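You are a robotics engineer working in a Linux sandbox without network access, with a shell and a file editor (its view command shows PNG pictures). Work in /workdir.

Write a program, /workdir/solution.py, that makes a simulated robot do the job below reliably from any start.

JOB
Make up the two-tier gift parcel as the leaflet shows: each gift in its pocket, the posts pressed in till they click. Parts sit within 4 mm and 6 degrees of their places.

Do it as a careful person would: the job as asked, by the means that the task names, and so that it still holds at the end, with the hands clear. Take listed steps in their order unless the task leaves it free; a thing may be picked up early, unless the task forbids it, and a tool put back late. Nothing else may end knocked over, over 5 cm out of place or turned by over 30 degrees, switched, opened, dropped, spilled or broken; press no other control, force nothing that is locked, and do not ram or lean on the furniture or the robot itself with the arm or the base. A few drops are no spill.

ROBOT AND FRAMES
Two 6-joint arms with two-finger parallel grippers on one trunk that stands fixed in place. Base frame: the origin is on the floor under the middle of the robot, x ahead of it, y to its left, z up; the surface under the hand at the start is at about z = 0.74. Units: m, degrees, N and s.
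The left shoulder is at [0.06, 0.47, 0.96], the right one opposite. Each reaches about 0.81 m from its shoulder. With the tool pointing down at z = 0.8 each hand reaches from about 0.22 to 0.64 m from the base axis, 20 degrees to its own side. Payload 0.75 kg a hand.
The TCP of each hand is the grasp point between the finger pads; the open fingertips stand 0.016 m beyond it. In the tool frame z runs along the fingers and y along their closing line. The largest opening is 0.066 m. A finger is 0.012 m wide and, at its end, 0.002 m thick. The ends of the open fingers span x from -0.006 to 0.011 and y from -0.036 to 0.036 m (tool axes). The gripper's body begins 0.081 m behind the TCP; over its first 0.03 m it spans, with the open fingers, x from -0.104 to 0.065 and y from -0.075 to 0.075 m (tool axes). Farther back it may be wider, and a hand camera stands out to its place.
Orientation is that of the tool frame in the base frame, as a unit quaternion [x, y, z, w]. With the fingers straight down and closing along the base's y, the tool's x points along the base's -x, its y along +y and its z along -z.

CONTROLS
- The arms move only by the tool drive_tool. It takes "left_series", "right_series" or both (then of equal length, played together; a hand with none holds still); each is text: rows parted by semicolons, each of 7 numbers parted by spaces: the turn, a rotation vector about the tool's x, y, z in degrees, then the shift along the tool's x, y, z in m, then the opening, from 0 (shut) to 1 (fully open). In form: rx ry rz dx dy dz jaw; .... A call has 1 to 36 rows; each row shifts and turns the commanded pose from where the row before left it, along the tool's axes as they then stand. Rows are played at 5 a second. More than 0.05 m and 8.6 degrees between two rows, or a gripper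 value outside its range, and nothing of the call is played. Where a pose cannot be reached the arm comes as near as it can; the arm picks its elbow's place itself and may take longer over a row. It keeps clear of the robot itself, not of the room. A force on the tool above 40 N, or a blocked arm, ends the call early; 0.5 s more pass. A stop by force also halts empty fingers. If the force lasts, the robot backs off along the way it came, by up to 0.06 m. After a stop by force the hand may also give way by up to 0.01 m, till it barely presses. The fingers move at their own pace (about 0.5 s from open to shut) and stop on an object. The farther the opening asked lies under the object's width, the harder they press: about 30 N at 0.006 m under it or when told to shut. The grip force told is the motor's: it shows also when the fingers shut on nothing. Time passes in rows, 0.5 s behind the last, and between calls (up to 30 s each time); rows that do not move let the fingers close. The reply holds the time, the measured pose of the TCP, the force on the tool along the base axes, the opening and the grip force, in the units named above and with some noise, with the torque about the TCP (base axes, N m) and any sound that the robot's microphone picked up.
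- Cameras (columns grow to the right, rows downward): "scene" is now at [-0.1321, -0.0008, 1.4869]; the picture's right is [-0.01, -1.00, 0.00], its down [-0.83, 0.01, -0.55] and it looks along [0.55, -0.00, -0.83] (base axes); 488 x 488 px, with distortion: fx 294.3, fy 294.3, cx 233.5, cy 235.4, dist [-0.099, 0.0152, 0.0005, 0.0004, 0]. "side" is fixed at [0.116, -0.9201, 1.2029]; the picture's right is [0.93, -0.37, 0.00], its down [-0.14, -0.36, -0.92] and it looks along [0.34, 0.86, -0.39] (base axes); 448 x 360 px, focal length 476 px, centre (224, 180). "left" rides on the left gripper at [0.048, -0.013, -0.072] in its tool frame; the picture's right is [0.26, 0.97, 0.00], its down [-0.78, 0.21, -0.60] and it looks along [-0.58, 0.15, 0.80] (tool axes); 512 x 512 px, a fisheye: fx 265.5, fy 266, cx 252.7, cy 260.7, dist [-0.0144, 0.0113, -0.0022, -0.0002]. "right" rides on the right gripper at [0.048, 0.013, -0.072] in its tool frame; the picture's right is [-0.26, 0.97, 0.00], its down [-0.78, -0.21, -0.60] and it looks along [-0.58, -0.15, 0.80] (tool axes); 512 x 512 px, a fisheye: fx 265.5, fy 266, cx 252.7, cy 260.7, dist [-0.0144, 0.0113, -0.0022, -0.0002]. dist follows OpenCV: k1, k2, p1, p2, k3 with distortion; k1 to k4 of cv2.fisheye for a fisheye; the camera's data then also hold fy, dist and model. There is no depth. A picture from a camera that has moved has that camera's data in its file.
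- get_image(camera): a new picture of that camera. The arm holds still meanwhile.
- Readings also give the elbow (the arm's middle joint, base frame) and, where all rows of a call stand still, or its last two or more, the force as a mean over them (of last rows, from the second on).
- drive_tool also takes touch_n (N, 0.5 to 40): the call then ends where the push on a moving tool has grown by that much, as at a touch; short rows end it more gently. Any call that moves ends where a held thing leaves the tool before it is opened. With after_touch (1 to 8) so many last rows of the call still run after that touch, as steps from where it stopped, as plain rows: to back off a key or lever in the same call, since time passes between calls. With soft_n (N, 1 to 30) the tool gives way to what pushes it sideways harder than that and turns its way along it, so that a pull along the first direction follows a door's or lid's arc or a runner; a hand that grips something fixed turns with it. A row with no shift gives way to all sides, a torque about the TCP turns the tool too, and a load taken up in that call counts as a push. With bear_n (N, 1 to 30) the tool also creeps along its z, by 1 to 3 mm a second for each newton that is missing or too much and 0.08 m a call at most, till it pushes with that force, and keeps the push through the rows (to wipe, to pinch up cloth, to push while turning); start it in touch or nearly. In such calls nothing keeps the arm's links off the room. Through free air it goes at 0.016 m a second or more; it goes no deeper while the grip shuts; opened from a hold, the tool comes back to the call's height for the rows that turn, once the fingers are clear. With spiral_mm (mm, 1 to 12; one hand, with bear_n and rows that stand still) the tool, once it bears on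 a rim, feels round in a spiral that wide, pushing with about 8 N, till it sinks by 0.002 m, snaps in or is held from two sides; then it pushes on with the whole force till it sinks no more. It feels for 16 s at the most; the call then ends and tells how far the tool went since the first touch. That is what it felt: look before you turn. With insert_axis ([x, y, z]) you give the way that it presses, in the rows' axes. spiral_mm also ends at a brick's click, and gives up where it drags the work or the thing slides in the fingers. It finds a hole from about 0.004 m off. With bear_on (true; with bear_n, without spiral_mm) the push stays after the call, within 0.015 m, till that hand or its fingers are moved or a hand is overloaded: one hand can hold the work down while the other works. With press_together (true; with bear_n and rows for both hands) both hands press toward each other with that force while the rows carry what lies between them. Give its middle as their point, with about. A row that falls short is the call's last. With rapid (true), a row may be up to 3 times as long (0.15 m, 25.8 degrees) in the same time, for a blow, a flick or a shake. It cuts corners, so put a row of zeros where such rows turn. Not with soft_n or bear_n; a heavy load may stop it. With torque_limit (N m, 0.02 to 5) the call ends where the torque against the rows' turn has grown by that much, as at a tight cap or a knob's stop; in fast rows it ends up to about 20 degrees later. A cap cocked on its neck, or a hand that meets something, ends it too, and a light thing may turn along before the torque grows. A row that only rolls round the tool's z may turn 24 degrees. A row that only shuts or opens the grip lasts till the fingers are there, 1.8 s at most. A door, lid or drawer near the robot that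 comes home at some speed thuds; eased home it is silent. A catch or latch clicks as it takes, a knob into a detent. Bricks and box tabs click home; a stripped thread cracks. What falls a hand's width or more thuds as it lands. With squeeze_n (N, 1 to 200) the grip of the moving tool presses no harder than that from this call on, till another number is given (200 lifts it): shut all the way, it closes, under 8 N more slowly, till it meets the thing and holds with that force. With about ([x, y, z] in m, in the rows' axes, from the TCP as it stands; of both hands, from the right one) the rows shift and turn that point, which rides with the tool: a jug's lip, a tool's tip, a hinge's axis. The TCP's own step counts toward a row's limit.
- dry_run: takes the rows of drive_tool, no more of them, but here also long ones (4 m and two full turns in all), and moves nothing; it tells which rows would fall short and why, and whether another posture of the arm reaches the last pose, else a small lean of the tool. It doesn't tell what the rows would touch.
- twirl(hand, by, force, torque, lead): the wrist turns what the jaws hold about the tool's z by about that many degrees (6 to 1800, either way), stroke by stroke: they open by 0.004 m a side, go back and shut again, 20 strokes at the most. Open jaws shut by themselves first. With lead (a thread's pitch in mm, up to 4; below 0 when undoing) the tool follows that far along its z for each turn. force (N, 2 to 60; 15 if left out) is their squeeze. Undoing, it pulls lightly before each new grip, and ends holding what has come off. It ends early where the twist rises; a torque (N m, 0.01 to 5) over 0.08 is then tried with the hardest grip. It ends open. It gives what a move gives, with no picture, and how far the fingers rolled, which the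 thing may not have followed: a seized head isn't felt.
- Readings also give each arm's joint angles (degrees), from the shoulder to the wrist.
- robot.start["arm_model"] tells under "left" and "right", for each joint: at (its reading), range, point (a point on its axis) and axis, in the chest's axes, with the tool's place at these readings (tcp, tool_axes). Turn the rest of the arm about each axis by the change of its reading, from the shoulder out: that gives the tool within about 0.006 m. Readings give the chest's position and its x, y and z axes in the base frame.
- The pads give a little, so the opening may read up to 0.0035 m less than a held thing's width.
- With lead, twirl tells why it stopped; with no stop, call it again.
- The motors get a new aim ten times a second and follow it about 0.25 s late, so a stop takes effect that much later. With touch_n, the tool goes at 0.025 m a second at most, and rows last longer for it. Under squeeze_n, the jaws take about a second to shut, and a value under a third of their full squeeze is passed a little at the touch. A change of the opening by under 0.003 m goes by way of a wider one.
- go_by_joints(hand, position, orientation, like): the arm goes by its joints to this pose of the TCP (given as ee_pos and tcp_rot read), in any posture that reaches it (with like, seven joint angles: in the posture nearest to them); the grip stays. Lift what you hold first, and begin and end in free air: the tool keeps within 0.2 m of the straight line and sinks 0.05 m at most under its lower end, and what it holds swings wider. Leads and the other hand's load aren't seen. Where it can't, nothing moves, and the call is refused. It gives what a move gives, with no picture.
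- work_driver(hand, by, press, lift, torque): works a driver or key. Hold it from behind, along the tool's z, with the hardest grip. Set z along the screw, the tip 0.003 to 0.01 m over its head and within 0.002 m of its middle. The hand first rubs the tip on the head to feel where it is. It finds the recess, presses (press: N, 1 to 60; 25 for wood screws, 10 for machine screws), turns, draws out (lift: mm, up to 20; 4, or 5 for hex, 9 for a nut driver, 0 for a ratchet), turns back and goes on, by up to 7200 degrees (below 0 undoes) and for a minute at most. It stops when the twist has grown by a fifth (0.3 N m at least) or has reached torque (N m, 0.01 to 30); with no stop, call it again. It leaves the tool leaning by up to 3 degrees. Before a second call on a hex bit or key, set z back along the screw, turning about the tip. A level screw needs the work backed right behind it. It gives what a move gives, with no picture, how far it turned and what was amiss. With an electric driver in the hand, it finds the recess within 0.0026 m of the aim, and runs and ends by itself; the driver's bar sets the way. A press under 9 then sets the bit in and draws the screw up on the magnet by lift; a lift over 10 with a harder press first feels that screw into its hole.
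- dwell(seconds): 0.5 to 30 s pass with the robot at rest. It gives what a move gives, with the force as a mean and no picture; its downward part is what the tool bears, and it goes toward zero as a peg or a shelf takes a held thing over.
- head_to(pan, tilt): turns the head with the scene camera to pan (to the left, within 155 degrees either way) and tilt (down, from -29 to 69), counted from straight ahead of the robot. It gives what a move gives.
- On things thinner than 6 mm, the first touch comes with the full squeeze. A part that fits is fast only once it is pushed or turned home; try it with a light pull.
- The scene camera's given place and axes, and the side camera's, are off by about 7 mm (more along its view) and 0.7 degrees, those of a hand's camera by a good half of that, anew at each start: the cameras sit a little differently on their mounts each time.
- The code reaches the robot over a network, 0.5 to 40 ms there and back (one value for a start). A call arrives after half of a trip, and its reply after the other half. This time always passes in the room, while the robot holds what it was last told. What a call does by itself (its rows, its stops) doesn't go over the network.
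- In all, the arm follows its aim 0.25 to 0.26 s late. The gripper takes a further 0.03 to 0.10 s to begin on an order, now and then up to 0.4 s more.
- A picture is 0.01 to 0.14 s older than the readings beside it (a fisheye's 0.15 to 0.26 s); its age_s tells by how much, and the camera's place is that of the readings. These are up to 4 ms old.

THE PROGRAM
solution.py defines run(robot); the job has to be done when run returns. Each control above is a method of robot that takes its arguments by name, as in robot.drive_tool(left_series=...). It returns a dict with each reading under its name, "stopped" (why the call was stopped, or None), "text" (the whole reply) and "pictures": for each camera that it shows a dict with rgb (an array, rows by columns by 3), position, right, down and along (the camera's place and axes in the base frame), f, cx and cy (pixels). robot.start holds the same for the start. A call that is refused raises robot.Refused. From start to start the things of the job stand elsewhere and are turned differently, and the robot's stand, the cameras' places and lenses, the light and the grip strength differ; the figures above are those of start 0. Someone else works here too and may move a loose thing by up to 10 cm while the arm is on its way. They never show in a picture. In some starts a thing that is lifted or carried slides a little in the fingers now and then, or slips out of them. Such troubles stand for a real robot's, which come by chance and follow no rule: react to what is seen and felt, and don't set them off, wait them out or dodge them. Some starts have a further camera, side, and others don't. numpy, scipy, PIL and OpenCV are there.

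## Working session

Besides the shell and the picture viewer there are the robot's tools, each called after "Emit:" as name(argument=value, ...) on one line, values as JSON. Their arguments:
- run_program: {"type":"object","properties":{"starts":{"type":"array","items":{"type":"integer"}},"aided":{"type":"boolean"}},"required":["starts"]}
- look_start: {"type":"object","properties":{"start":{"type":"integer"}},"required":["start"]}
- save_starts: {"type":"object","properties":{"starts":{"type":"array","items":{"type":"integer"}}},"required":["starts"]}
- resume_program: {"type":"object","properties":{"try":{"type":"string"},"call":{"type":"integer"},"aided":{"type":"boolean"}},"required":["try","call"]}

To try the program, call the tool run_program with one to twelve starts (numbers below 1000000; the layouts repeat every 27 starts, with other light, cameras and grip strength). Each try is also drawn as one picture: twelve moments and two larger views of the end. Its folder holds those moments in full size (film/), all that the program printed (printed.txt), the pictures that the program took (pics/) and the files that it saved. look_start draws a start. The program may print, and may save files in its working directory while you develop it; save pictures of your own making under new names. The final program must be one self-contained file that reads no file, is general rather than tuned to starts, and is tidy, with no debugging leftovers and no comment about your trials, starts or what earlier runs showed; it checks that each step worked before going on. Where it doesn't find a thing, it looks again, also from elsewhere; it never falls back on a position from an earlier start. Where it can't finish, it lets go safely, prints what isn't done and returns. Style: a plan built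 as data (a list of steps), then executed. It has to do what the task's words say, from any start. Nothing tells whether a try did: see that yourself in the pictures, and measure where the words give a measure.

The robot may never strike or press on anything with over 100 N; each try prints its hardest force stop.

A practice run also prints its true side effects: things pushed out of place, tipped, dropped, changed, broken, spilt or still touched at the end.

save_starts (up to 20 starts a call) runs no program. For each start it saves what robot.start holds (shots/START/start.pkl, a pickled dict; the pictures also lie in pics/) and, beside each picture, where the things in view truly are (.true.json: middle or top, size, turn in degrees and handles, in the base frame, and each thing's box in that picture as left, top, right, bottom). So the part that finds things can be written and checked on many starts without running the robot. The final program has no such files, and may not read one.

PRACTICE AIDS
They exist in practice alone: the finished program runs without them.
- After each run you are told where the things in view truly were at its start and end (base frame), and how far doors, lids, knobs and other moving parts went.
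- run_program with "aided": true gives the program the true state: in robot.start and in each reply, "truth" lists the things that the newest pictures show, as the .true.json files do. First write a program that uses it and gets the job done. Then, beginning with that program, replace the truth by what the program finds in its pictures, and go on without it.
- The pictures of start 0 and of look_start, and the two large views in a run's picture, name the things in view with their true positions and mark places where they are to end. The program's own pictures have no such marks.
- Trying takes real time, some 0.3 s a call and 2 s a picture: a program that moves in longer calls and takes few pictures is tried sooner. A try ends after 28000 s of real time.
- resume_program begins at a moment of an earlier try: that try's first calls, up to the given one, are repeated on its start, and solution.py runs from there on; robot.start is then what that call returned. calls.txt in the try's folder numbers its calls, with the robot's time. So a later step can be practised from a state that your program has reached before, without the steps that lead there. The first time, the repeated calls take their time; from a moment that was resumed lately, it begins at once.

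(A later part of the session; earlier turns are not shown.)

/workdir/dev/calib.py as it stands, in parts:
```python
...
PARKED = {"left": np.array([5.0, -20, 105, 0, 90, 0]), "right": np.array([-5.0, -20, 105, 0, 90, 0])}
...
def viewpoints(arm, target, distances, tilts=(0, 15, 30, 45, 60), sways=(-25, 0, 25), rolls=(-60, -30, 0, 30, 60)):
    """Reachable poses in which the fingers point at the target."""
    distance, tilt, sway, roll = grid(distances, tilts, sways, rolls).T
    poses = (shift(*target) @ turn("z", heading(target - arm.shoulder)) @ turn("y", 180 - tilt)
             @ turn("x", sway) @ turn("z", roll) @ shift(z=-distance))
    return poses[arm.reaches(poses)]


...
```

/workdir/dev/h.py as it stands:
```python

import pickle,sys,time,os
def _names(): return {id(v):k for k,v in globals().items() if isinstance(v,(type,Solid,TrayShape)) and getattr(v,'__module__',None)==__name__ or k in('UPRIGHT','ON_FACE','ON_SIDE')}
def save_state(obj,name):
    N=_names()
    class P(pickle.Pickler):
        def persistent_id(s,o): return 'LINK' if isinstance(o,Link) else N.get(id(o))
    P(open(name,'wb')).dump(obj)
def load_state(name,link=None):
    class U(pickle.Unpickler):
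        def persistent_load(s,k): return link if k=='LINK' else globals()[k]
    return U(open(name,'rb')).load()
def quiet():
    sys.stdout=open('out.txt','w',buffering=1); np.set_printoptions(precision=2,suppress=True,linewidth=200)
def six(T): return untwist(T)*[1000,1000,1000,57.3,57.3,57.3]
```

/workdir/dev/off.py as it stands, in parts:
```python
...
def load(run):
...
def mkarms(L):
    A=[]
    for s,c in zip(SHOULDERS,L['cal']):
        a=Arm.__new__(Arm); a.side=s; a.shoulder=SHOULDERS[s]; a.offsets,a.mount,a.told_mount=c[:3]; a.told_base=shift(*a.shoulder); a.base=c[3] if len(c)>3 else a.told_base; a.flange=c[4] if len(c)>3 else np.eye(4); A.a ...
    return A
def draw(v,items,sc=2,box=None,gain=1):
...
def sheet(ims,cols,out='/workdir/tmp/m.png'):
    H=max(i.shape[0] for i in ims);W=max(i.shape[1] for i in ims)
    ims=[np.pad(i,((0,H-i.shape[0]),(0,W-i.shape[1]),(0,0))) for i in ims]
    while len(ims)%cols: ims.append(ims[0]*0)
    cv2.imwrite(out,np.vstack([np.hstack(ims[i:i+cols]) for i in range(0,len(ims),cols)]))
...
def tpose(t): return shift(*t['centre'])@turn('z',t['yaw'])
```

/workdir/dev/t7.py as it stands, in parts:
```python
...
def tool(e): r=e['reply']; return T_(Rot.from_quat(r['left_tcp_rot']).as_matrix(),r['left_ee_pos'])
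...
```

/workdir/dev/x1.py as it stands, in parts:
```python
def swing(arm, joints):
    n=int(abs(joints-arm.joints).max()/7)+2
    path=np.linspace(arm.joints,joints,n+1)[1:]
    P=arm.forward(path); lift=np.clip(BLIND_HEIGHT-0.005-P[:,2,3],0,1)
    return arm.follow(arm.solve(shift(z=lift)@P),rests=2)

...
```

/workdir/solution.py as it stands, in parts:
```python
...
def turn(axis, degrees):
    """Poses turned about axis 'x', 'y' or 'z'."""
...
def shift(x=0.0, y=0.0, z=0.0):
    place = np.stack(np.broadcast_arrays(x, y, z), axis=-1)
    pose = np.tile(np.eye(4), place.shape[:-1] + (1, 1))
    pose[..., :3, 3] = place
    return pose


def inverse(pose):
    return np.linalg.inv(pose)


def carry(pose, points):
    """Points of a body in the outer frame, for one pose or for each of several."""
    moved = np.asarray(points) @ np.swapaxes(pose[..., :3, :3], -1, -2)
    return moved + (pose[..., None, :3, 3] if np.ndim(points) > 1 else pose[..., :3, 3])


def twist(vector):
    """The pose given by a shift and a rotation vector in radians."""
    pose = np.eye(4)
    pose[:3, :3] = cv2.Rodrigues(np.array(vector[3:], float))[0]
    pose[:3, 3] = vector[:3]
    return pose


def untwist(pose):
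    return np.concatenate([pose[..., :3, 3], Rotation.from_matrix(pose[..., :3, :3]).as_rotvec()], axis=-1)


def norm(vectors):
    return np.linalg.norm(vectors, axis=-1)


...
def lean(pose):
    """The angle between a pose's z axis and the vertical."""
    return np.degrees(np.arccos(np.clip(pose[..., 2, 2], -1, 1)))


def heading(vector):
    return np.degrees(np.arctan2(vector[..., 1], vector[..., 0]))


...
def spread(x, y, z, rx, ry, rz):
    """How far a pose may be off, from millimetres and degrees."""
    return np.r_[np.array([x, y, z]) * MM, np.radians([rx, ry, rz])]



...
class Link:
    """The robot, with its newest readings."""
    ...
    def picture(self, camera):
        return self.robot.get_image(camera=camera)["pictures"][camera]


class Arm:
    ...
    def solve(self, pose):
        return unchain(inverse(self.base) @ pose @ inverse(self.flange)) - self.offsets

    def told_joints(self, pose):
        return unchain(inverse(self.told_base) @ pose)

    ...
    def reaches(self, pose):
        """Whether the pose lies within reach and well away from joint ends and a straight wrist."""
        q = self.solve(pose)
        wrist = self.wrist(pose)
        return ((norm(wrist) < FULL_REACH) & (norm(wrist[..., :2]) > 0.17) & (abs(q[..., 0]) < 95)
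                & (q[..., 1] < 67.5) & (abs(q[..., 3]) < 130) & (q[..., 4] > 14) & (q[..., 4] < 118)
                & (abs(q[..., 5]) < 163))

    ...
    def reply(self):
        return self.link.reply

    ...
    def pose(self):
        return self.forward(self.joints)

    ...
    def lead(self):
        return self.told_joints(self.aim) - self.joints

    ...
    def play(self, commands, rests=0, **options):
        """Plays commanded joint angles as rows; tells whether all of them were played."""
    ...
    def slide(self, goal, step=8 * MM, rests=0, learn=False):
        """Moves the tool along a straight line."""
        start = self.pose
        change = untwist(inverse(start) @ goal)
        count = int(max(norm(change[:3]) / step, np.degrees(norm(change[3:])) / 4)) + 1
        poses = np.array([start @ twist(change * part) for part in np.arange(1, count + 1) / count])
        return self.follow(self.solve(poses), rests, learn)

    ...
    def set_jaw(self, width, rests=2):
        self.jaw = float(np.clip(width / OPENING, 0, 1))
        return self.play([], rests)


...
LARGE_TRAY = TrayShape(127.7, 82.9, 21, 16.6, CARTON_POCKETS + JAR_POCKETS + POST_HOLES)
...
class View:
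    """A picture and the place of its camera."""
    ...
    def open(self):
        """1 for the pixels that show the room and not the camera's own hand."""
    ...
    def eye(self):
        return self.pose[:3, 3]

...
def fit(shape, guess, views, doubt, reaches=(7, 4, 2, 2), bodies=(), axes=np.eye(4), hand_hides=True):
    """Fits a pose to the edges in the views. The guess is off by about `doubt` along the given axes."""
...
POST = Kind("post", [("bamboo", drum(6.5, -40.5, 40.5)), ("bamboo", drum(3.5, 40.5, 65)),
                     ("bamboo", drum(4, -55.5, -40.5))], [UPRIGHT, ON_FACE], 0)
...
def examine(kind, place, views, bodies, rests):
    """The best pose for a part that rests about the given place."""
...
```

```bash
cd /workdir; cat runs/015*/out.txt
```

```text
[False  True  True False False  True  True False False  True  True False False  True]
hover pos [446.72  20.57 812.09] F [-7.1  7.9  1. ] T [0.09, 0.09, -0.01] w 0.0281 0.1 lead [ 0.07 -0.75 -0.04 -0.05 -0.54 -0.1 ] None []
[-1.29  1.35  0.31 -0.05  0.01 -0.15] 195 209
down pos [449.33  19.28 763.61] F [-1.6  2.6  1.2] T [0.1, 0.12, 0.01] w 0.0281 0.1 lead [ 0.06 -0.3  -0.7   0.02  0.09  0.04] None []
[ 1.78 -1.55  0.02  0.42  0.51 -0.37]
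shut pos [449.01  18.77 763.2 ] F [-9.8 10.3  1.7] T [-0.29, -0.07, -0.06] w 0.013 32.9 lead [ 0.1  -0.64 -0.1   0.04 -0.28 -0.09] None []
up pos [448.08  20.08 766.22] F [ 3.3 -4.1 -6.5] T [0.09, -0.11, 0.01] w 0.013 33.0 lead [ 0.09 -4.01  0.31  0.02 -0.24 -0.1 ] None []
inhand [-2.34  0.25 -0.94 -0.65  0.22  0.06] 66 70 z 0.7630995412169266 1.3944178357743355
up pos [448.16  21.21 769.89] F [  8.6 -10.8  -6.9] T [-0.04, -0.24, -0.01] w 0.013 33.1 lead [ 0.06 -3.77 -0.04 -0.11  0.19 -0.22] None []
inhand [-2.14  0.27 -1.95 -1.9   0.46  0.21] 69 72 z 0.7653519646271256 3.128196659343964
up pos [446.76  23.02 771.75] F [ 4.7 -6.4 -6.8] T [0.0, -0.16, -0.05] w 0.013 33.1 lead [ 0.02 -3.36 -1.22 -0.05  0.78 -0.15] None []
inhand [-2.31  0.55 -2.45 -1.96  0.84  0.23] 68 72 z 0.7662499563273645 3.7071368798529734
True [-58.54  54.08  60.71   2.79  68.67 127.26]
high pos [439.35  30.83 784.21] F [-1.4  0.9 -1.5] T [0.03, -0.23, -0.05] w 0.013 33.3 lead [0. 0. 0. 0. 0. 0.] stopped in row 11 (left hand): the arm was blocked; the commanded pose is now the measured one []
turned pos [410.22  22.9  802.63] F [  9.6 -11.3  -7.3] T [0.38, 0.19, 0.01] w 0.013 32.3 lead [0. 0. 0. 0. 0. 0.] None []
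inhand [-2.96  1.42 -6.34 -6.94  0.08  0.21] 72 76 z 0.7908915156244313 11.503158376061903
low pos [410.48  21.62 807.26] F [ 10.  -12.9  -6.9] T [0.36, 0.2, -0.01] w 0.013 33.1 lead [0. 0. 0. 0. 0. 0.] None []
down pos [409.82  20.83 810.09] F [  9.1 -11.7  -7.4] T [0.3, 0.23, -0.01] w 0.013 33.4 lead [0. 0. 0. 0. 0. 0.] None []
open pos [412.9   17.75 823.29] F [ 5.4 -5.5 -1.3] T [0.0, 0.05, 0.02] w 0.028 0.1 lead [-0.09  1.4  -0.16  0.13  0.45 -0.06] None []
away pos [414.56  16.54 833.37] F [  8.4 -11.5  -0.6] T [0.17, 0.09, -0.05] w 0.028 0.1 lead [0. 0. 0. 0. 0. 0.] None []
t: 145.5
left_ee_pos: [0.4122, 0.0269, 0.8324]
left_tcp_rot: [0.881, -0.472, -0.026, -0.017]
left_force: [8.4, -11.5, -0.6]
left_wrist_torque: [0.17, 0.09, -0.05]
left_grip_width: 0.028
left_grasp_force: 0.1
left_joint angles: [51.7, 55.9, 0.0, 43.0, -0.6, 84.5, 175.3]
left_elbow: [0.2371, 0.2479, 1.0808]
left hand out of reach, approached as far as the arm can: row 1 (row 1: joint 6 at its end (1 is at the shoulder); short by 0.03 m and 5.0 degrees)
right_ee_pos: [0.3222, -0.4941, 1.0958]
right_tcp_rot: [0.043, 0.997, -0.003, 0.059]
right_force: [1.6, 0.4, 0.0]
right_wrist_torque: [-0.01, 0.06, -0.01]
right_grip_width: 0.0659
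right_grasp_force: 0.1
right_joint angles: [-5.3, -22.3, 0.0, 105.8, 0.0, 89.7, -0.4]
right_elbow: [-0.0012, -0.4661, 1.2588]
left joints allow a turn about the tool's z of: [350.0, 0.0]
chest position: [0.0, 0.0, 0.96]
chest axes: [[1.0, 0.0, 0.0], [0.0, 1.0, 0.0], [0.0, 0.0, 1.0]]
head pan, tilt: [-0.1, 48.0]
stops so far: 1
```

View /workdir/runs/015_start27/film.png

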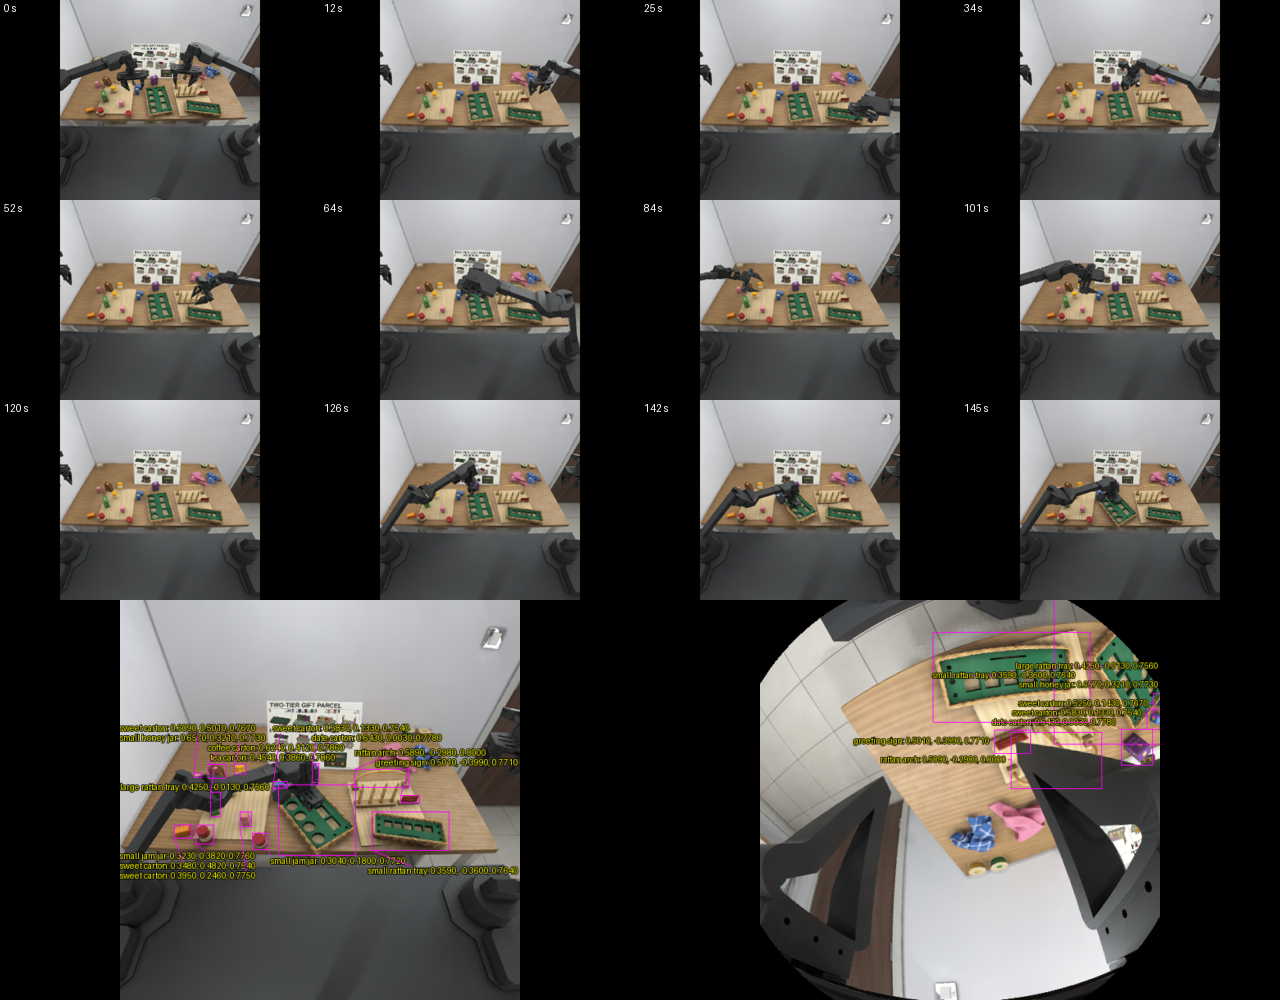

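```bash
cd /workdir/dev; cat > x4.py <<'EOF'

def say(a,tag): print(tag,'pos',a.pose[:3,3]*1000,'F',a.force,'T',a.reply[a.side+'_wrist_torque'],'w',a.width,a.reply[a.side+'_grasp_force'],'lead',a.lead,a.reply['stopped'],[l for l in a.reply['text'].split('\n') if 'ound' in l or 'eard' in l or 'click' in l or 'reach' in l])
def bump(a,d,rests=1,**o): return a.play(a.told_joints(shift(*d)@a.aim),rests,**o)
def run(robot):
    quiet(); link=Link(robot)
    arms,poses,LOG=load_state('/workdir/runs/014_start27/state.pkl',link); b,a=arms; T=poses[LARGE_TRAY]; V=[]
    def look(tag):
        v=View(link.picture(a.side),a); f=fit(LARGE_TRAY,a.pose@held,[v],spread(4,4,4,5,5,3),(12,8,5,3,2)); print(tag,'inhand',six(inverse(a.pose@held)@f.pose),f.matched,f.expected,'at',f.pose[:3,3]*1000,heading(f.pose[:3,0]),lean(f.pose)); V.append((v,f.pose))
    T2=shift(.39,-0.04,.761)@turn('z',-115)
    G=np.array([shift(x,.03,0.002)@turn('z',z)@turn('y',180-t)@shift(x=-.002) for t in(0,5,-5,10,-10,15,-15) for z in(90,-90) for x in (.033,-.033)])
    ok=a.reaches(T@G)&a.reaches(shift(z=.05)@T@G)&a.reaches(T2@G)&(abs(a.solve(T2@G)-a.solve(T@G))[:,5]<150); print(ok); g=G[ok][0]
    swing(a,a.solve(shift(z=.17)@T@g)); a.set_jaw(.024); a.slide(shift(z=.05)@T@g,rests=2,step=.015); say(a,'hover')
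    v=View(link.picture(a.side),a); f=fit(LARGE_TRAY,T,[v],spread(4,4,2,.5,.5,1)); print(six(inverse(T)@f.pose),f.matched,f.expected); T=f.pose; V.append((v,T))
    a.slide(T@g,rests=1); say(a,'down'); print(six(inverse(T@g)@a.pose))
    a.set_jaw(0); say(a,'shut'); held=inverse(a.pose)@T
    for k in range(1,4):
        a.slide(T@twist(untwist(inverse(T)@T2)*k/3)@g,rests=1,step=.004); say(a,'drag'); look('')
    for k in range(12):
        bump(a,(0,0,.005)); say(a,'up%d'%k)
        if k%3==2: look('')
    for k in range(12):
        bump(a,(0,0,-.005)); say(a,'dn%d'%k)
        if a.pose[2,3]<.7635: break
    a.set_jaw(.024); say(a,'open'); a.slide(shift(z=.08)@a.pose,rests=2); say(a,'away')
    save_state(V,'v.pkl')
EOF
cat src/[a-f]_*.py calib.py x1.py h.py x4.py > ../solution.py
```

```text
(no output)
```

Emit:
resume_program(try="014_start27", call=47)

```text
start 27: the program ran to its end; ended at 163 s after 42 calls; force stops 0; side effects: none; picture: runs/016_start27/film.png
truly, at the start (base frame, m): large rattan tray middle [0.446, -0.026, 0.756], turned -170.0 degrees; tea carton middle [0.454, 0.386, 0.786], turned -160.0 degrees; coffee carton middle [0.624, 0.412, 0.786], turned -115.0 degrees; date carton middle [0.643, 0.003, 0.778], turned 113.0 degrees; small jam jar middle [0.323, 0.382, 0.776], turned -34.0 degrees; small honey jar middle [0.541, 0.338, 0.776], turned -92.0 degrees; small jam jar middle [0.304, 0.18, 0.772], turned -174.0 degrees; small honey jar middle [0.657, 0.321, 0.773], turned -38.0 degrees; small rattan tray middle [0.359, -0.36, 0.764], turned -100.0 degrees; sweet carton middle [0.583, 0.133, 0.754], turned -103.0 degrees; sweet carton middle [0.609, 0.501, 0.767], turned -110.0 degrees; sweet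 carton middle [0.348, 0.482, 0.754], turned 101.0 degrees; sweet carton middle [0.395, 0.246, 0.775], turned -91.0 degrees; sweet carton middle [0.525, 0.141, 0.767], turned 171.0 degrees; greeting sign middle [0.501, -0.399, 0.771], turned -86.0 degrees; rattan arch middle [0.589, -0.298, 0.8], turned -86.0 degrees
truly, at the end (base frame, m): large rattan tray middle [0.385, -0.036, 0.756], turned -114.0 degrees; tea carton middle [0.454, 0.386, 0.786], turned -160.0 degrees; coffee carton middle [0.624, 0.412, 0.786], turned -115.0 degrees; date carton middle [0.643, 0.003, 0.778], turned 113.0 degrees; small jam jar middle [0.323, 0.382, 0.776], turned -34.0 degrees; small honey jar middle [0.541, 0.338, 0.776], turned -92.0 degrees; small jam jar middle [0.304, 0.18, 0.772], turned -174.0 degrees; small honey jar middle [0.657, 0.321, 0.773], turned -38.0 degrees; small rattan tray middle [0.37, -0.39, 0.764], turned -97.0 degrees; sweet carton middle [0.583, 0.133, 0.754], turned -103.0 degrees; sweet carton middle [0.609, 0.501, 0.767], turned -110.0 degrees; sweet carton middle [0.348, 0.482, 0.754], turned 101.0 degrees; sweet carton middle [0.395, 0.246, 0.775], turned -91.0 degrees; sweet carton middle [0.525, 0.141, 0.767], turned 171.0 degrees; greeting sign middle [0.514, -0.423, 0.771], turned -83.0 degrees; rattan arch middle [0.596, -0.317, 0.8], turned -83.0 degrees
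```

```bash
cd /workdir; cat runs/016*/out.txt
```

```text
[ True False  True False  True False  True  True  True  True  True False  True False  True  True  True  True  True False  True False  True False  True False  True False]
hover pos [426.16 -64.97 811.26] F [1.9 1.1 2.6] T [-0.13, 0.16, -0.07] w 0.0238 0.0 lead [ 0.01 -0.22 -0.23  0.12 -0.09 -0.07] None []
[ 0.63 -0.87  0.05  0.18  0.15  0.05] 200 206
down pos [424.51 -64.31 761.03] F [0.7 0.5 2.2] T [-0.12, 0.13, -0.01] w 0.0238 0.1 lead [ 0.08 -0.16 -0.4  -0.03 -0.01 -0.28] None []
[-0.39 -1.58  2.33  0.16 -0.01 -0.  ]
shut pos [424.73 -64.42 760.73] F [2.3 3.  7.2] T [-0.12, 0.2, -0.05] w 0.0072 33.2 lead [ 0.1  -0.12 -0.55 -0.02  0.21 -0.27] None []
drag pos [419.09 -76.42 760.46] F [ 5.8  8.9 -3.2] T [-0.17, 0.0, -0.3] w 0.0072 33.0 lead [ 0.15 -2.77  0.   -0.18 -0.1  -0.98] None []
 inhand [ 0.49  0.96  0.1   0.39  0.13 -0.56] 87 94 at [434.95 -32.89 761.15] -153.55283987223748 0.5094534997256824
drag pos [410.44 -79.93 760.6 ] F [ 5.6 10.5 -4.7] T [-0.2, 0.11, -0.46] w 0.0093 33.3 lead [-0.02 -2.73 -0.05 -0.47  0.2  -1.77] None []
 inhand [-3.27  1.45 -1.12  2.23 -1.16 -5.59] 23 88 at [415.06 -31.32 760.38] -140.5734329961077 2.2510244668351627
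drag pos [403.94 -81.29 760.72] F [ 4.7  8.2 -3.7] T [0.06, 0.11, -0.51] w 0.0097 32.5 lead [-0.08 -2.78  0.11 -0.43  0.1  -1.84] None []
 inhand [-2.63  0.55 -1.02  5.58 -0.76 -3.53] 15 93 at [391.85 -33.89 760.58] -120.0753974852429 5.474867361728044
up0 pos [402.51 -81.26 761.21] F [ 6.1 10.4 -7.3] T [0.1, -0.05, -0.14] w 0.0072 33.3 lead [-0.22 -3.12 -0.22 -0.33  0.69 -0.65] None []
up1 pos [401.23 -82.4  761.87] F [ 5.5  9.2 -9.9] T [0.12, -0.15, -0.01] w 0.0072 33.0 lead [-0.24 -3.56 -0.29 -0.3   0.71 -0.27] None []
up2 pos [400.85 -83.7  766.01] F [ 4.4  6.6 -9.7] T [0.1, -0.13, -0.01] w 0.0072 32.4 lead [-0.24 -3.57 -0.46 -0.11  0.59 -0.23] None []
 inhand [ 1.1   0.07 -0.59  0.58 -0.03  0.07] 88 99 at [385.08 -39.96 765.78] -114.39362712815606 0.7579029321660414
up3 pos [400.97 -85.51 770.44] F [ 3.2  3.8 -9.2] T [0.0, -0.18, -0.02] w 0.0072 33.1 lead [-0.16 -3.54 -0.64  0.09  0.44 -0.26] None []
up4 pos [400.74 -85.8  773.93] F [ 1.9  3.2 -8. ] T [-0.01, -0.14, 0.0] w 0.0072 33.0 lead [-0.14 -3.68 -0.7   0.04  0.48 -0.11] None []
up5 pos [400.27 -86.9  778.09] F [ 1.2  1.5 -9.2] T [-0.06, -0.19, 0.0] w 0.0072 32.7 lead [-0.13 -3.64 -0.97  0.17  0.5  -0.29] None []
 inhand [ 0.75 -0.2  -0.98  0.68 -0.33  0.17] 87 98 at [384.35 -42.76 777.07] -114.2237874625688 1.679455464715073
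up6 pos [399.93 -87.01 782.87] F [-0.7  0.9 -8.6] T [-0.04, -0.19, -0.01] w 0.0072 32.8 lead [-0.17 -3.61 -1.06  0.22  0.46 -0.35] None []
up7 pos [400.41 -86.63 787.87] F [-0.9 -0.4 -8.4] T [-0.03, -0.19, 0.02] w 0.0072 32.8 lead [-0.16 -3.67 -0.95  0.22  0.41 -0.33] None []
up8 pos [401.   -86.47 794.27] F [ 1.2  2.2 -8.3] T [-0.02, -0.17, 0.02] w 0.0072 33.0 lead [-0.13 -3.46 -1.04  0.27  0.45 -0.33] None []
 inhand [ 0.95  0.31 -0.72  0.73 -0.27  0.21] 86 98 at [385.38 -42.75 793.51] -114.08439872512085 1.6246227478776882
up9 pos [400.55 -87.56 798.24] F [-0.8 -0.1 -8.8] T [-0.07, -0.19, -0.01] w 0.0072 32.8 lead [-0.09 -3.46 -1.26  0.28  0.41 -0.29] None []
up10 pos [400.96 -87.28 803.36] F [-0.2 -0.7 -9.1] T [-0.06, -0.17, 0.0] w 0.0072 33.1 lead [-0.05 -3.41 -1.32  0.23  0.53 -0.23] None []
up11 pos [401.23 -87.22 808.54] F [ 0.1 -0.9 -8.4] T [-0.08, -0.22, 0.02] w 0.0072 32.3 lead [-0.07 -3.34 -1.41  0.33  0.6  -0.3 ] None []
 inhand [ 1.24  0.09 -1.11  0.64 -0.41  0.17] 87 97 at [385.21 -43.7  807.35] -114.03018131269378 1.8050738816223277
dn0 pos [401.77 -86.73 809.08] F [ 1.9  1.8 -7.5] T [-0.39, 0.06, 0.02] w 0.0072 32.9 lead [-0.02 -2.89 -1.11  0.2   0.05 -0.15] None []
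dn1 pos [403.46 -84.42 809.03] F [ 2.9  3.7 -5.6] T [-0.36, 0.07, 0.02] w 0.0072 33.0 lead [-0.08 -2.47 -0.86  0.27  0.2  -0.23] None []
dn2 pos [404.74 -83.35 808.99] F [ 2.3  1.5 -4.3] T [-0.32, 0.06, -0.03] w 0.0072 33.3 lead [-0.01 -2.05 -0.61  0.12  0.01 -0.05] None []
dn3 pos [406.32 -81.82 808.94] F [ 1.8  3.5 -3.5] T [-0.34, 0.1, -0.04] w 0.0072 33.4 lead [-0.01 -1.59 -0.45  0.14  0.06  0.08] None []
dn4 pos [407.17 -80.88 808.45] F [ 2.2  2.2 -2.3] T [-0.36, 0.02, 0.01] w 0.0072 32.9 lead [-0.06 -1.12 -0.4   0.28  0.   -0.02] None []
dn5 pos [407.93 -79.71 807.6 ] F [ 1.2  1.5 -1.5] T [-0.36, 0.09, 0.0] w 0.0072 32.7 lead [-0.06 -0.77 -0.2   0.2  -0.19  0.04] None []
dn6 pos [408.05 -79.5  802.4 ] F [ 0.7  1.3 -1.5] T [-0.32, 0.06, -0.03] w 0.0072 33.0 lead [-0.07 -0.84 -0.11  0.2  -0.21  0.03] None []
dn7 pos [407.97 -79.59 798.1 ] F [ 1.2  1.5 -1.7] T [-0.34, 0.05, -0.04] w 0.0072 32.9 lead [-0.07 -0.75 -0.13  0.19 -0.28  0.03] None []
dn8 pos [407.2  -80.35 792.11] F [-0.1 -0.3 -1.7] T [-0.3, 0.07, 0.01] w 0.0072 33.0 lead [-0.05 -0.68 -0.48  0.09 -0.05  0.08] None []
dn9 pos [407.44 -80.17 787.82] F [ 1.4  0.3 -2.6] T [-0.3, 0.07, 0.01] w 0.0072 33.1 lead [-0.07 -0.57 -0.55  0.14  0.06  0.04] None []
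dn10 pos [407.57 -80.46 782.51] F [ 1.4  1.2 -1.8] T [-0.34, 0.05, 0.01] w 0.0072 32.6 lead [-0.04 -0.57 -0.61  0.15  0.12  0.06] None []
dn11 pos [407.17 -80.64 777.6 ] F [ 0.7  1.3 -2.5] T [-0.3, 0.09, -0.03] w 0.0072 33.6 lead [-0.08 -0.56 -0.62  0.21  0.01 -0.01] None []
open pos [406.82 -80.21 777.46] F [-1.9 -2.6  2. ] T [0.03, -0.05, 0.03] w 0.0242 0.0 lead [-0.02 -0.53 -0.71 -0.15  0.17  0.11] None []
away pos [406.62 -80.03 856.09] F [-1.1 -0.1 -3.6] T [0.15, -0.14, 0.02] w 0.0242 0.1 lead [ 0.09 -2.7  -0.9   0.05  0.35  0.22] None []
```

```bash
cd /workdir/dev; cat > y.py <<'EOF'

def say(a,tag): print(tag,'pos',(a.pose[:3,3]*1000).round(1),'err %.0f'%(norm((a.aim-a.told_pose)[:3,3])*1000),'F',a.force,'w',a.width,'lead',a.lead.round(1),a.reply['stopped'] or '',*[l for l in a.reply['text'].split('\n') if 'ound' in l or 'eard' in l or 'click' in l or 'reach' in l])
def bump(a,d,rests=1,n=1,**o): return a.play([a.told_joints(shift(*np.array(d)*(k+1)/n)@a.aim) for k in range(n)],rests,**o)
EOF
cat > x4.py <<'EOF'
def run(robot):
    quiet(); link=Link(robot)
    arms,poses,LOG=load_state('/workdir/runs/014_start10/state.pkl',link); b,a=arms; T=poses[LARGE_TRAY]; V=[]
    def look(tag):
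        v=View(link.picture(a.side),a); f=fit(LARGE_TRAY,a.pose@held,[v],spread(4,4,4,5,5,3),(12,8,5,3,2)); print(tag,'inhand',six(inverse(a.pose@held)@f.pose),f.matched,f.expected,'at',f.pose[:3,3]*1000,heading(f.pose[:3,0]),lean(f.pose)); V.append((v,f.pose))
    G=np.array([shift(x,.03,0.002)@turn('z',z)@turn('y',180-t)@shift(x=-.002) for t in(0,5,-5,10,-10,15,-15,20,-20,25,-25,30,-30) for z in(90,-90) for x in (-.033,)])
    ok=a.reaches(T@G)&a.reaches(shift(z=.05)@T@G); print(ok); g=G[ok][0]
    swing(a,a.solve(shift(z=.17)@T@g)); a.set_jaw(.024); a.slide(shift(z=.05)@T@g,rests=2,step=.015); say(a,'hover')
    v=View(link.picture(a.side),a); f=fit(LARGE_TRAY,T,[v],spread(4,4,2,.5,.5,1)); print(six(inverse(T)@f.pose),f.matched,f.expected); T=f.pose; V.append((v,T))
    a.slide(T@g,rests=1); say(a,'down'); print(six(inverse(T@g)@a.pose),norm((a.pose[:3,3]-a.shoulder)[:2]))
    a.set_jaw(0); say(a,'shut'); held=inverse(a.pose)@T
    bump(a,(0,0,.03),n=6); say(a,'up')
    for k in range(6):
        bump(a,(0,0,.008),n=2); say(a,'up%d'%k)
    look('')
    bump(a,(0,0,.03),n=15); say(a,'slow')
    bump(a,(0,0,.0),rests=15); say(a,'rest')
    bump(a,(0,0,.06),n=12); say(a,'fast')
    look('')
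EOF
cat src/[a-f]_*.py calib.py x1.py h.py y.py x4.py > ../solution.py
```

```text
(no output)
```

Emit:
resume_program(try="014_start10", call=48)

```text
start 10: the program crashed; ended at 128 s after 0 calls; force stops 0; side effects: none; picture: runs/017_start10/film.png
truly, at the start (base frame, m): large rattan tray middle [0.436, 0.006, 0.756], turned -91.0 degrees; tea carton middle [0.722, 0.337, 0.778], turned -40.0 degrees; coffee carton middle [0.407, 0.509, 0.778], turned -114.0 degrees; date carton middle [0.559, 0.491, 0.778], turned -125.0 degrees; small jam jar middle [0.304, 0.432, 0.776], turned -113.0 degrees; small honey jar middle [0.576, 0.183, 0.776], turned -64.0 degrees; small jam jar middle [0.408, 0.304, 0.776], turned -85.0 degrees; small honey jar middle [0.398, 0.227, 0.776], turned -7.0 degrees; small rattan tray middle [0.337, -0.3, 0.764], turned -90.0 degrees; sweet carton middle [0.422, 0.386, 0.775], turned -88.0 degrees; sweet carton middle [0.589, -0.063, 0.767], turned -87.0 degrees; sweet carton middle [0.638, 0.256, 0.767], turned 137.0 degrees; sweet carton middle [0.475, 0.207, 0.775], turned 74.0 degrees; sweet carton middle [0.493, 0.322, 0.775], turned 125.0 degrees; greeting sign middle [0.457, -0.395, 0.771], turned -90.0 degrees; rattan arch middle [0.552, -0.3, 0.8], turned -90.0 degrees
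truly, at the end (base frame, m): large rattan tray middle [0.436, 0.006, 0.756], turned -91.0 degrees; tea carton middle [0.722, 0.337, 0.778], turned -40.0 degrees; coffee carton middle [0.407, 0.509, 0.778], turned -114.0 degrees; date carton middle [0.559, 0.491, 0.778], turned -125.0 degrees; small jam jar middle [0.304, 0.432, 0.776], turned -113.0 degrees; small honey jar middle [0.576, 0.183, 0.776], turned -64.0 degrees; small jam jar middle [0.408, 0.304, 0.776], turned -85.0 degrees; small honey jar middle [0.398, 0.227, 0.776], turned -7.0 degrees; small rattan tray middle [0.337, -0.3, 0.764], turned -90.0 degrees; sweet carton middle [0.422, 0.386, 0.775], turned -88.0 degrees; sweet carton middle [0.589, -0.063, 0.767], turned -87.0 degrees; sweet carton middle [0.638, 0.256, 0.767], turned 137.0 degrees; sweet carton middle [0.475, 0.207, 0.775], turned 74.0 degrees; sweet carton middle [0.493, 0.322, 0.775], turned 125.0 degrees; greeting sign middle [0.457, -0.395, 0.771], turned -90.0 degrees; rattan arch middle [0.552, -0.3, 0.8], turned -90.0 degrees
Traceback (most recent call last):
  File "solution.py", line 978, in run
    ok=a.reaches(T@G)&a.reaches(shift(z=.05)@T@G); print(ok); g=G[ok][0]
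                                                                ~~~~~^^^
IndexError: index 0 is out of bounds for axis 0 with size 0
```

```bash
cd /workdir; cat runs/017*/out.txt
```

```text
[False False False False False False False False False False False False False False False False False False False False False False False False False False]
```

```bash
cd /workdir/dev; cat > v1.py <<'EOF'
from off import *
S=pickle.load(open('/workdir/shots/0/start.pkl','rb')); print([(j['range']) for j in S['arm_model']['left']['joints']] if 'joints' in S['arm_model']['left'] else S['arm_model']['left'].keys())
a=mkarms(load('c27'))[0]; a.offsets*=0; a.base=a.told_base; a.flange=np.eye(4)
r=np.arange(.1,.82,.002)
for z in(.763,.79,.82,.86,.89,.95,1.0):
    o=''
    for t in(0,10,20,30,40,50,60,70):
        P=shift(.06+r,.47,z)@turn('y',180-t); ok=a.reaches(P)
        o+=' %d:%.2f-%.3f(%2.0f,%2.0f)'%(t,r[ok][0],r[ok][-1],*a.solve(P[ok][-1])[[1,4]]) if ok.any() else ' --'
    print(z,o)
EOF
python v1.py; sed -i 's/25,-25,30,-30)/25,-25,30,-30,35,-35,40,-40)/; s/for x in (-.033,)/for x in (.033,)/' x4.py; cat src/[a-f]_*.py calib.py x1.py h.py y.py x4.py > ../solution.py
```

```text
dict_keys(['at', 'range', 'point', 'axis', 'slides', 'tcp', 'tool_axes'])
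0.763  0:0.17-0.594(67,79) 10:0.29-0.628(67,68) 20:0.43-0.660(67,57) 30:0.55-0.688(67,44) 40:0.65-0.710(67,30) 50:0.72-0.724(67,15) -- --
0.79  0:0.17-0.596(66,83) 10:0.21-0.632(67,73) 20:0.39-0.664(67,61) 30:0.52-0.694(67,49) 40:0.63-0.718(67,35) 50:0.72-0.734(67,20) -- --
0.82  0:0.17-0.594(63,86) 10:0.21-0.630(64,76) 20:0.31-0.664(65,65) 30:0.49-0.696(66,53) 40:0.61-0.724(67,41) 50:0.71-0.744(67,26) -- --
0.86  0:0.17-0.588(59,89) 10:0.21-0.624(60,80) 20:0.24-0.658(60,68) 30:0.41-0.692(62,57) 40:0.57-0.724(64,46) 50:0.68-0.750(66,33) 60:0.76-0.766(67,18) --
0.89  0:0.17-0.582(56,92) 10:0.21-0.618(57,82) 20:0.24-0.654(58,72) 30:0.27-0.688(59,60) 40:0.53-0.720(61,48) 50:0.66-0.748(64,36) 60:0.75-0.770(66,23) --
0.95  0:0.17-0.566(50,99) 10:0.21-0.602(51,88) 20:0.24-0.638(51,77) 30:0.27-0.674(53,66) 40:0.30-0.708(55,54) 50:0.60-0.738(57,41) 60:0.72-0.764(61,29) 70:0.78-0.782(63,16)
1.0  0:0.17-0.546(45,103) 10:0.21-0.582(45,93) 20:0.24-0.620(46,82) 30:0.27-0.658(48,71) 40:0.30-0.694(50,59) 50:0.32-0.726(53,46) 60:0.67-0.754(56,34) 70:0.76-0.776(59,21)
```

Emit:
resume_program(try="014_start10", call=48)

```text
start 10: the program ran to its end; ended at 159 s after 18 calls; force stops 0; side effects: parcel tray is still touched; picture: runs/018_start10/film.png
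truly, at the start (base frame, m): large rattan tray middle [0.436, 0.006, 0.756], turned -91.0 degrees; tea carton middle [0.722, 0.337, 0.778], turned -40.0 degrees; coffee carton middle [0.407, 0.509, 0.778], turned -114.0 degrees; date carton middle [0.559, 0.491, 0.778], turned -125.0 degrees; small jam jar middle [0.304, 0.432, 0.776], turned -113.0 degrees; small honey jar middle [0.576, 0.183, 0.776], turned -64.0 degrees; small jam jar middle [0.408, 0.304, 0.776], turned -85.0 degrees; small honey jar middle [0.398, 0.227, 0.776], turned -7.0 degrees; small rattan tray middle [0.337, -0.3, 0.764], turned -90.0 degrees; sweet carton middle [0.422, 0.386, 0.775], turned -88.0 degrees; sweet carton middle [0.589, -0.063, 0.767], turned -87.0 degrees; sweet carton middle [0.638, 0.256, 0.767], turned 137.0 degrees; sweet carton middle [0.475, 0.207, 0.775], turned 74.0 degrees; sweet carton middle [0.493, 0.322, 0.775], turned 125.0 degrees; greeting sign middle [0.457, -0.395, 0.771], turned -90.0 degrees; rattan arch middle [0.552, -0.3, 0.8], turned -90.0 degrees
truly, at the end (base frame, m): large rattan tray middle [0.425, -0.004, 0.866], turned -91.0 degrees; tea carton middle [0.722, 0.337, 0.778], turned -40.0 degrees; coffee carton middle [0.407, 0.509, 0.778], turned -114.0 degrees; date carton middle [0.559, 0.491, 0.778], turned -125.0 degrees; small jam jar middle [0.304, 0.432, 0.776], turned -113.0 degrees; small honey jar middle [0.576, 0.183, 0.776], turned -64.0 degrees; small jam jar middle [0.408, 0.304, 0.776], turned -85.0 degrees; small honey jar middle [0.398, 0.227, 0.776], turned -7.0 degrees; small rattan tray middle [0.337, -0.3, 0.764], turned -90.0 degrees; sweet carton middle [0.422, 0.386, 0.775], turned -88.0 degrees; sweet carton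 middle [0.589, -0.063, 0.767], turned -87.0 degrees; sweet carton middle [0.638, 0.256, 0.767], turned 137.0 degrees; sweet carton middle [0.475, 0.207, 0.775], turned 74.0 degrees; sweet carton middle [0.493, 0.322, 0.775], turned 125.0 degrees; greeting sign middle [0.457, -0.395, 0.771], turned -90.0 degrees; rattan arch middle [0.552, -0.3, 0.8], turned -90.0 degrees
```

```bash
cd /workdir; cat runs/018*/out.txt
```

```text
[False False  True False False  True  True False False  True  True False False  True  True False False  True  True False False  True  True False False  True  True False False  True  True False False
  True]
hover pos [468.2 -29.4 808.2] err 7 F [-0.9 -0.3  1.8] w 0.0242 lead [ 0.2 -0.9  0.6 -0.1 -0.7  0. ] 
[ 0.11 -0.9   0.17  0.25  0.05  0.06] 184 195
down pos [468.7 -29.6 761.4] err 4 F [0.4 1.6 7.3] w 0.0241 lead [ 0.2 -0.7  0.6 -0.1 -0.7  0.1] 
[-0.67 -0.96  2.39  0.22  0.05  0.29] 0.6008584264396236
shut pos [468.6 -29.  761.7] err 4 F [ 4.1  4.2 10. ] w 0.007 lead [ 0.1 -0.3  0.  -0.1 -0.   0.1] 
up pos [462.6 -35.3 761.9] err 35 F [ 3.9  3.  -5.3] w 0.0074 lead [ 0.2 -3.  -0.3 -0.2  0.3 -0.3] 
up0 pos [461.2 -36.6 765.4] err 40 F [-1.5 -0.4 -4.7] w 0.0074 lead [ 0.1 -3.3 -0.6 -0.   0.2 -0.6] 
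up1 pos [460.  -37.8 767.8] err 45 F [ 3.   4.2 -7.2] w 0.0071 lead [ 0.1 -3.8 -0.7 -0.1  0.2 -0.5] 
up2 pos [459.1 -39.  772. ] err 49 F [ 1.2  1.1 -8. ] w 0.0071 lead [ 0.1 -3.9 -1.3 -0.1  0.4 -0.3] 
up3 pos [459.6 -38.5 779. ] err 50 F [ 0.4  0.6 -9.2] w 0.0071 lead [ 0.2 -4.2 -0.8 -0.1  0.1 -0.2] 
up4 pos [459.2 -38.8 782.6] err 54 F [ 3.   1.7 -9.1] w 0.0071 lead [ 0.1 -4.5 -1.   0.   0.3 -0.4] 
up5 pos [459.4 -38.8 788.2] err 57 F [ 2.2  3.  -9.9] w 0.0071 lead [ 0.1 -4.7 -1.1  0.   0.4 -0.4] 
 inhand [ 0.36 -0.26 -1.95  3.18 -0.3  -0.19] 61 70 at [427.03  -5.1  785.67] -91.43246213252155 4.058567492411587
slow pos [461.6 -35.9 820.9] err 53 F [ 1.4  2.  -8.7] w 0.0071 lead [ 0.1 -4.3 -1.4 -0.   0.5 -0.2] 
rest pos [462.1 -35.  823.8] err 50 F [ 2.6  3.7 -8.7] w 0.0071 lead [ 0.1 -4.5 -0.3 -0.  -0.1 -0.2] 
fast pos [458.7 -38.6 874.2] err 57 F [ 2.8  2.8 -9. ] w 0.0071 lead [ 0.1 -3.2 -4.5 -0.1  2.1 -0.5] 
 inhand [ 0.31 -0.39 -2.24  3.38 -0.44 -0.26] 59 69 at [425.68  -5.36 871.49] -90.68209476896578 4.3054976292939315
```

```bash
cd /workdir/dev; cat > x4.py <<'EOF'
def run(robot):
    quiet(); link=Link(robot)
    arms,poses,LOG=load_state('/workdir/runs/014_start10/state.pkl',link); b,a=arms; T=poses[LARGE_TRAY]; V=[]
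    t=[t for t in LOG['truth'] if 'arch' in t['name']][0]; t0=[t for t in LOG['truth'] if 'large' in t['name']][0]
    A=T@inverse(shift(z=.005)@tpose(t0))@tpose(t)
    s,P=examine(POST,carry(A,[-.116,-.095,-.054]),LOG['right'],[],POST.rests[:1]); print(s,P[:3,3],lean(P)); P=shift(*P[:3,3])
    G=P@shift(z=.030)@turn('z',90)@turn('y',180)@shift(x=-.002); print(a.reaches(G))
    swing(a,a.solve(shift(z=.12)@G)); a.set_jaw(.035); a.slide(shift(z=.06)@G,rests=2,step=.015); say(a,'hover')
    v=View(link.picture(a.side),a); f=fit(POST,P,[v],spread(4,4,1,1,1,1),(12,8,4,2,2)); print(six(inverse(P)@f.pose),f.matched,f.expected); V.append((v,[(POST,f.pose)]))
    G=shift(*(carry(f.pose,[0,0,.03])-carry(P,[0,0,.03])))@G; P=f.pose
    a.slide(G,rests=2); say(a,'down'); print(six(inverse(G)@a.pose))
    def look(tag,doubt=spread(3,3,3,3,5,1)):
        nonlocal held
        v=View(link.picture(a.side),a); f=fit(POST,v.tool@held,[v],doubt,(12,8,4,2,2),axes=v.tool); held=inverse(v.tool)@f.pose; print(tag,held[:3,3]*1000,held[:2,2]*57.3,f.matched,f.expected); V.append((v,[(POST,f.pose)])); return v
    held=inverse(a.pose)@P; look('before')
    a.set_jaw(0); say(a,'shut'); look('shut')
    a.slide(shift(z=.09)@G,rests=2); say(a,'up'); look('up')
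    H=shift(*carry(T,[.112,.007,.0705]))@turn('z',45)@turn('y',180)@shift(x=-.002)
    a.slide(shift(z=.09)@H,rests=2); say(a,'over'); look('over')
    foot=carry(a.pose@held,[0,0,-.04])
    Q=viewpoints(b,foot,(.08,),tilts=(15,30),sways=(0,),rolls=(0,)); swing(b,b.solve(shift(z=.03)@Q[0])); b.slide(Q[0],rests=2); V.append((View(link.picture('left'),b),[(POST,a.pose@held)])); swing(b,PARKED['left'])
    a.slide(shift(z=.022)@H,rests=2); say(a,'low'); v=look('low')
    f=fit(LARGE_TRAY,T,[v],spread(4,4,2,.5,.5,1),bodies=[(POST,a.pose@held)]); print(six(inverse(T)@f.pose),f.matched,f.expected); V[-1][1].append((LARGE_TRAY,f.pose))
    print('tip in tray',carry(inverse(f.pose)@a.pose@held,[0,0,-.0555])*1000)
    save_state((arms,poses,V,held,f.pose),'state.pkl')
EOF
cat src/[a-f]_*.py calib.py x1.py h.py y.py x4.py > ../solution.py
```

```text
(no output)
```

Emit:
resume_program(try="014_start10", call=48)

```text
start 10: the program crashed; ended at 128 s after 0 calls; force stops 0; side effects: none; picture: runs/019_start10/film.png
truly, at the start (base frame, m): large rattan tray middle [0.436, 0.006, 0.756], turned -91.0 degrees; tea carton middle [0.722, 0.337, 0.778], turned -40.0 degrees; coffee carton middle [0.407, 0.509, 0.778], turned -114.0 degrees; date carton middle [0.559, 0.491, 0.778], turned -125.0 degrees; small jam jar middle [0.304, 0.432, 0.776], turned -113.0 degrees; small honey jar middle [0.576, 0.183, 0.776], turned -64.0 degrees; small jam jar middle [0.408, 0.304, 0.776], turned -85.0 degrees; small honey jar middle [0.398, 0.227, 0.776], turned -7.0 degrees; small rattan tray middle [0.337, -0.3, 0.764], turned -90.0 degrees; sweet carton middle [0.422, 0.386, 0.775], turned -88.0 degrees; sweet carton middle [0.589, -0.063, 0.767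], turned -87.0 degrees; sweet carton middle [0.638, 0.256, 0.767], turned 137.0 degrees; sweet carton middle [0.475, 0.207, 0.775], turned 74.0 degrees; sweet carton middle [0.493, 0.322, 0.775], turned 125.0 degrees; greeting sign middle [0.457, -0.395, 0.771], turned -90.0 degrees; rattan arch middle [0.552, -0.3, 0.8], turned -90.0 degrees
truly, at the end (base frame, m): large rattan tray middle [0.436, 0.006, 0.756], turned -91.0 degrees; tea carton middle [0.722, 0.337, 0.778], turned -40.0 degrees; coffee carton middle [0.407, 0.509, 0.778], turned -114.0 degrees; date carton middle [0.559, 0.491, 0.778], turned -125.0 degrees; small jam jar middle [0.304, 0.432, 0.776], turned -113.0 degrees; small honey jar middle [0.576, 0.183, 0.776], turned -64.0 degrees; small jam jar middle [0.408, 0.304, 0.776], turned -85.0 degrees; small honey jar middle [0.398, 0.227, 0.776], turned -7.0 degrees; small rattan tray middle [0.337, -0.3, 0.764], turned -90.0 degrees; sweet carton middle [0.422, 0.386, 0.775], turned -88.0 degrees; sweet carton middle [0.589, -0.063, 0.767], turned -87.0 degrees; sweet carton middle [0.638, 0.256, 0.767], turned 137.0 degrees; sweet carton middle [0.475, 0.207, 0.775], turned 74.0 degrees; sweet carton middle [0.493, 0.322, 0.775], turned 125.0 degrees; greeting sign middle [0.457, -0.395, 0.771], turned -90.0 degrees; rattan arch middle [0.552, -0.3, 0.8], turned -90.0 degrees
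Traceback (most recent call last):
  File "solution.py", line 976, in run
    A=T@inverse(shift(z=.005)@tpose(t0))@tpose(t)
                              ^^^^^
NameError: name 'tpose' is not defined. Did you mean: 'poses'?
```

```bash
cd /workdir; cat runs/019*/out.txt; cd dev; cat > v2.py <<'EOF'
from off import *
S=load_state(glob.glob('/workdir/runs/'+sys.argv[1]+'*/state.pkl')[0]); V=S[2]
sel=[int(i) for i in sys.argv[2:]] or range(len(V))
sheet([draw(*V[i],1.25 if len(sel)>2 else 1.8) for i in sel],3 if len(sel)>2 else 2)
EOF
python v2.py 019 0 1 2 4 5 6
```

```text
Traceback (most recent call last):
  File "/workdir/dev/v2.py", line 2, in <module>
    S=load_state(glob.glob('/workdir/runs/'+sys.argv[1]+'*/state.pkl')[0]); V=S[2]
                 ~~~~~~~~~~~~~~~~~~~~~~~~~~~~~~~~~~~~~~~~~~~~~~~~~~~~~^^^
IndexError: list index out of range
```

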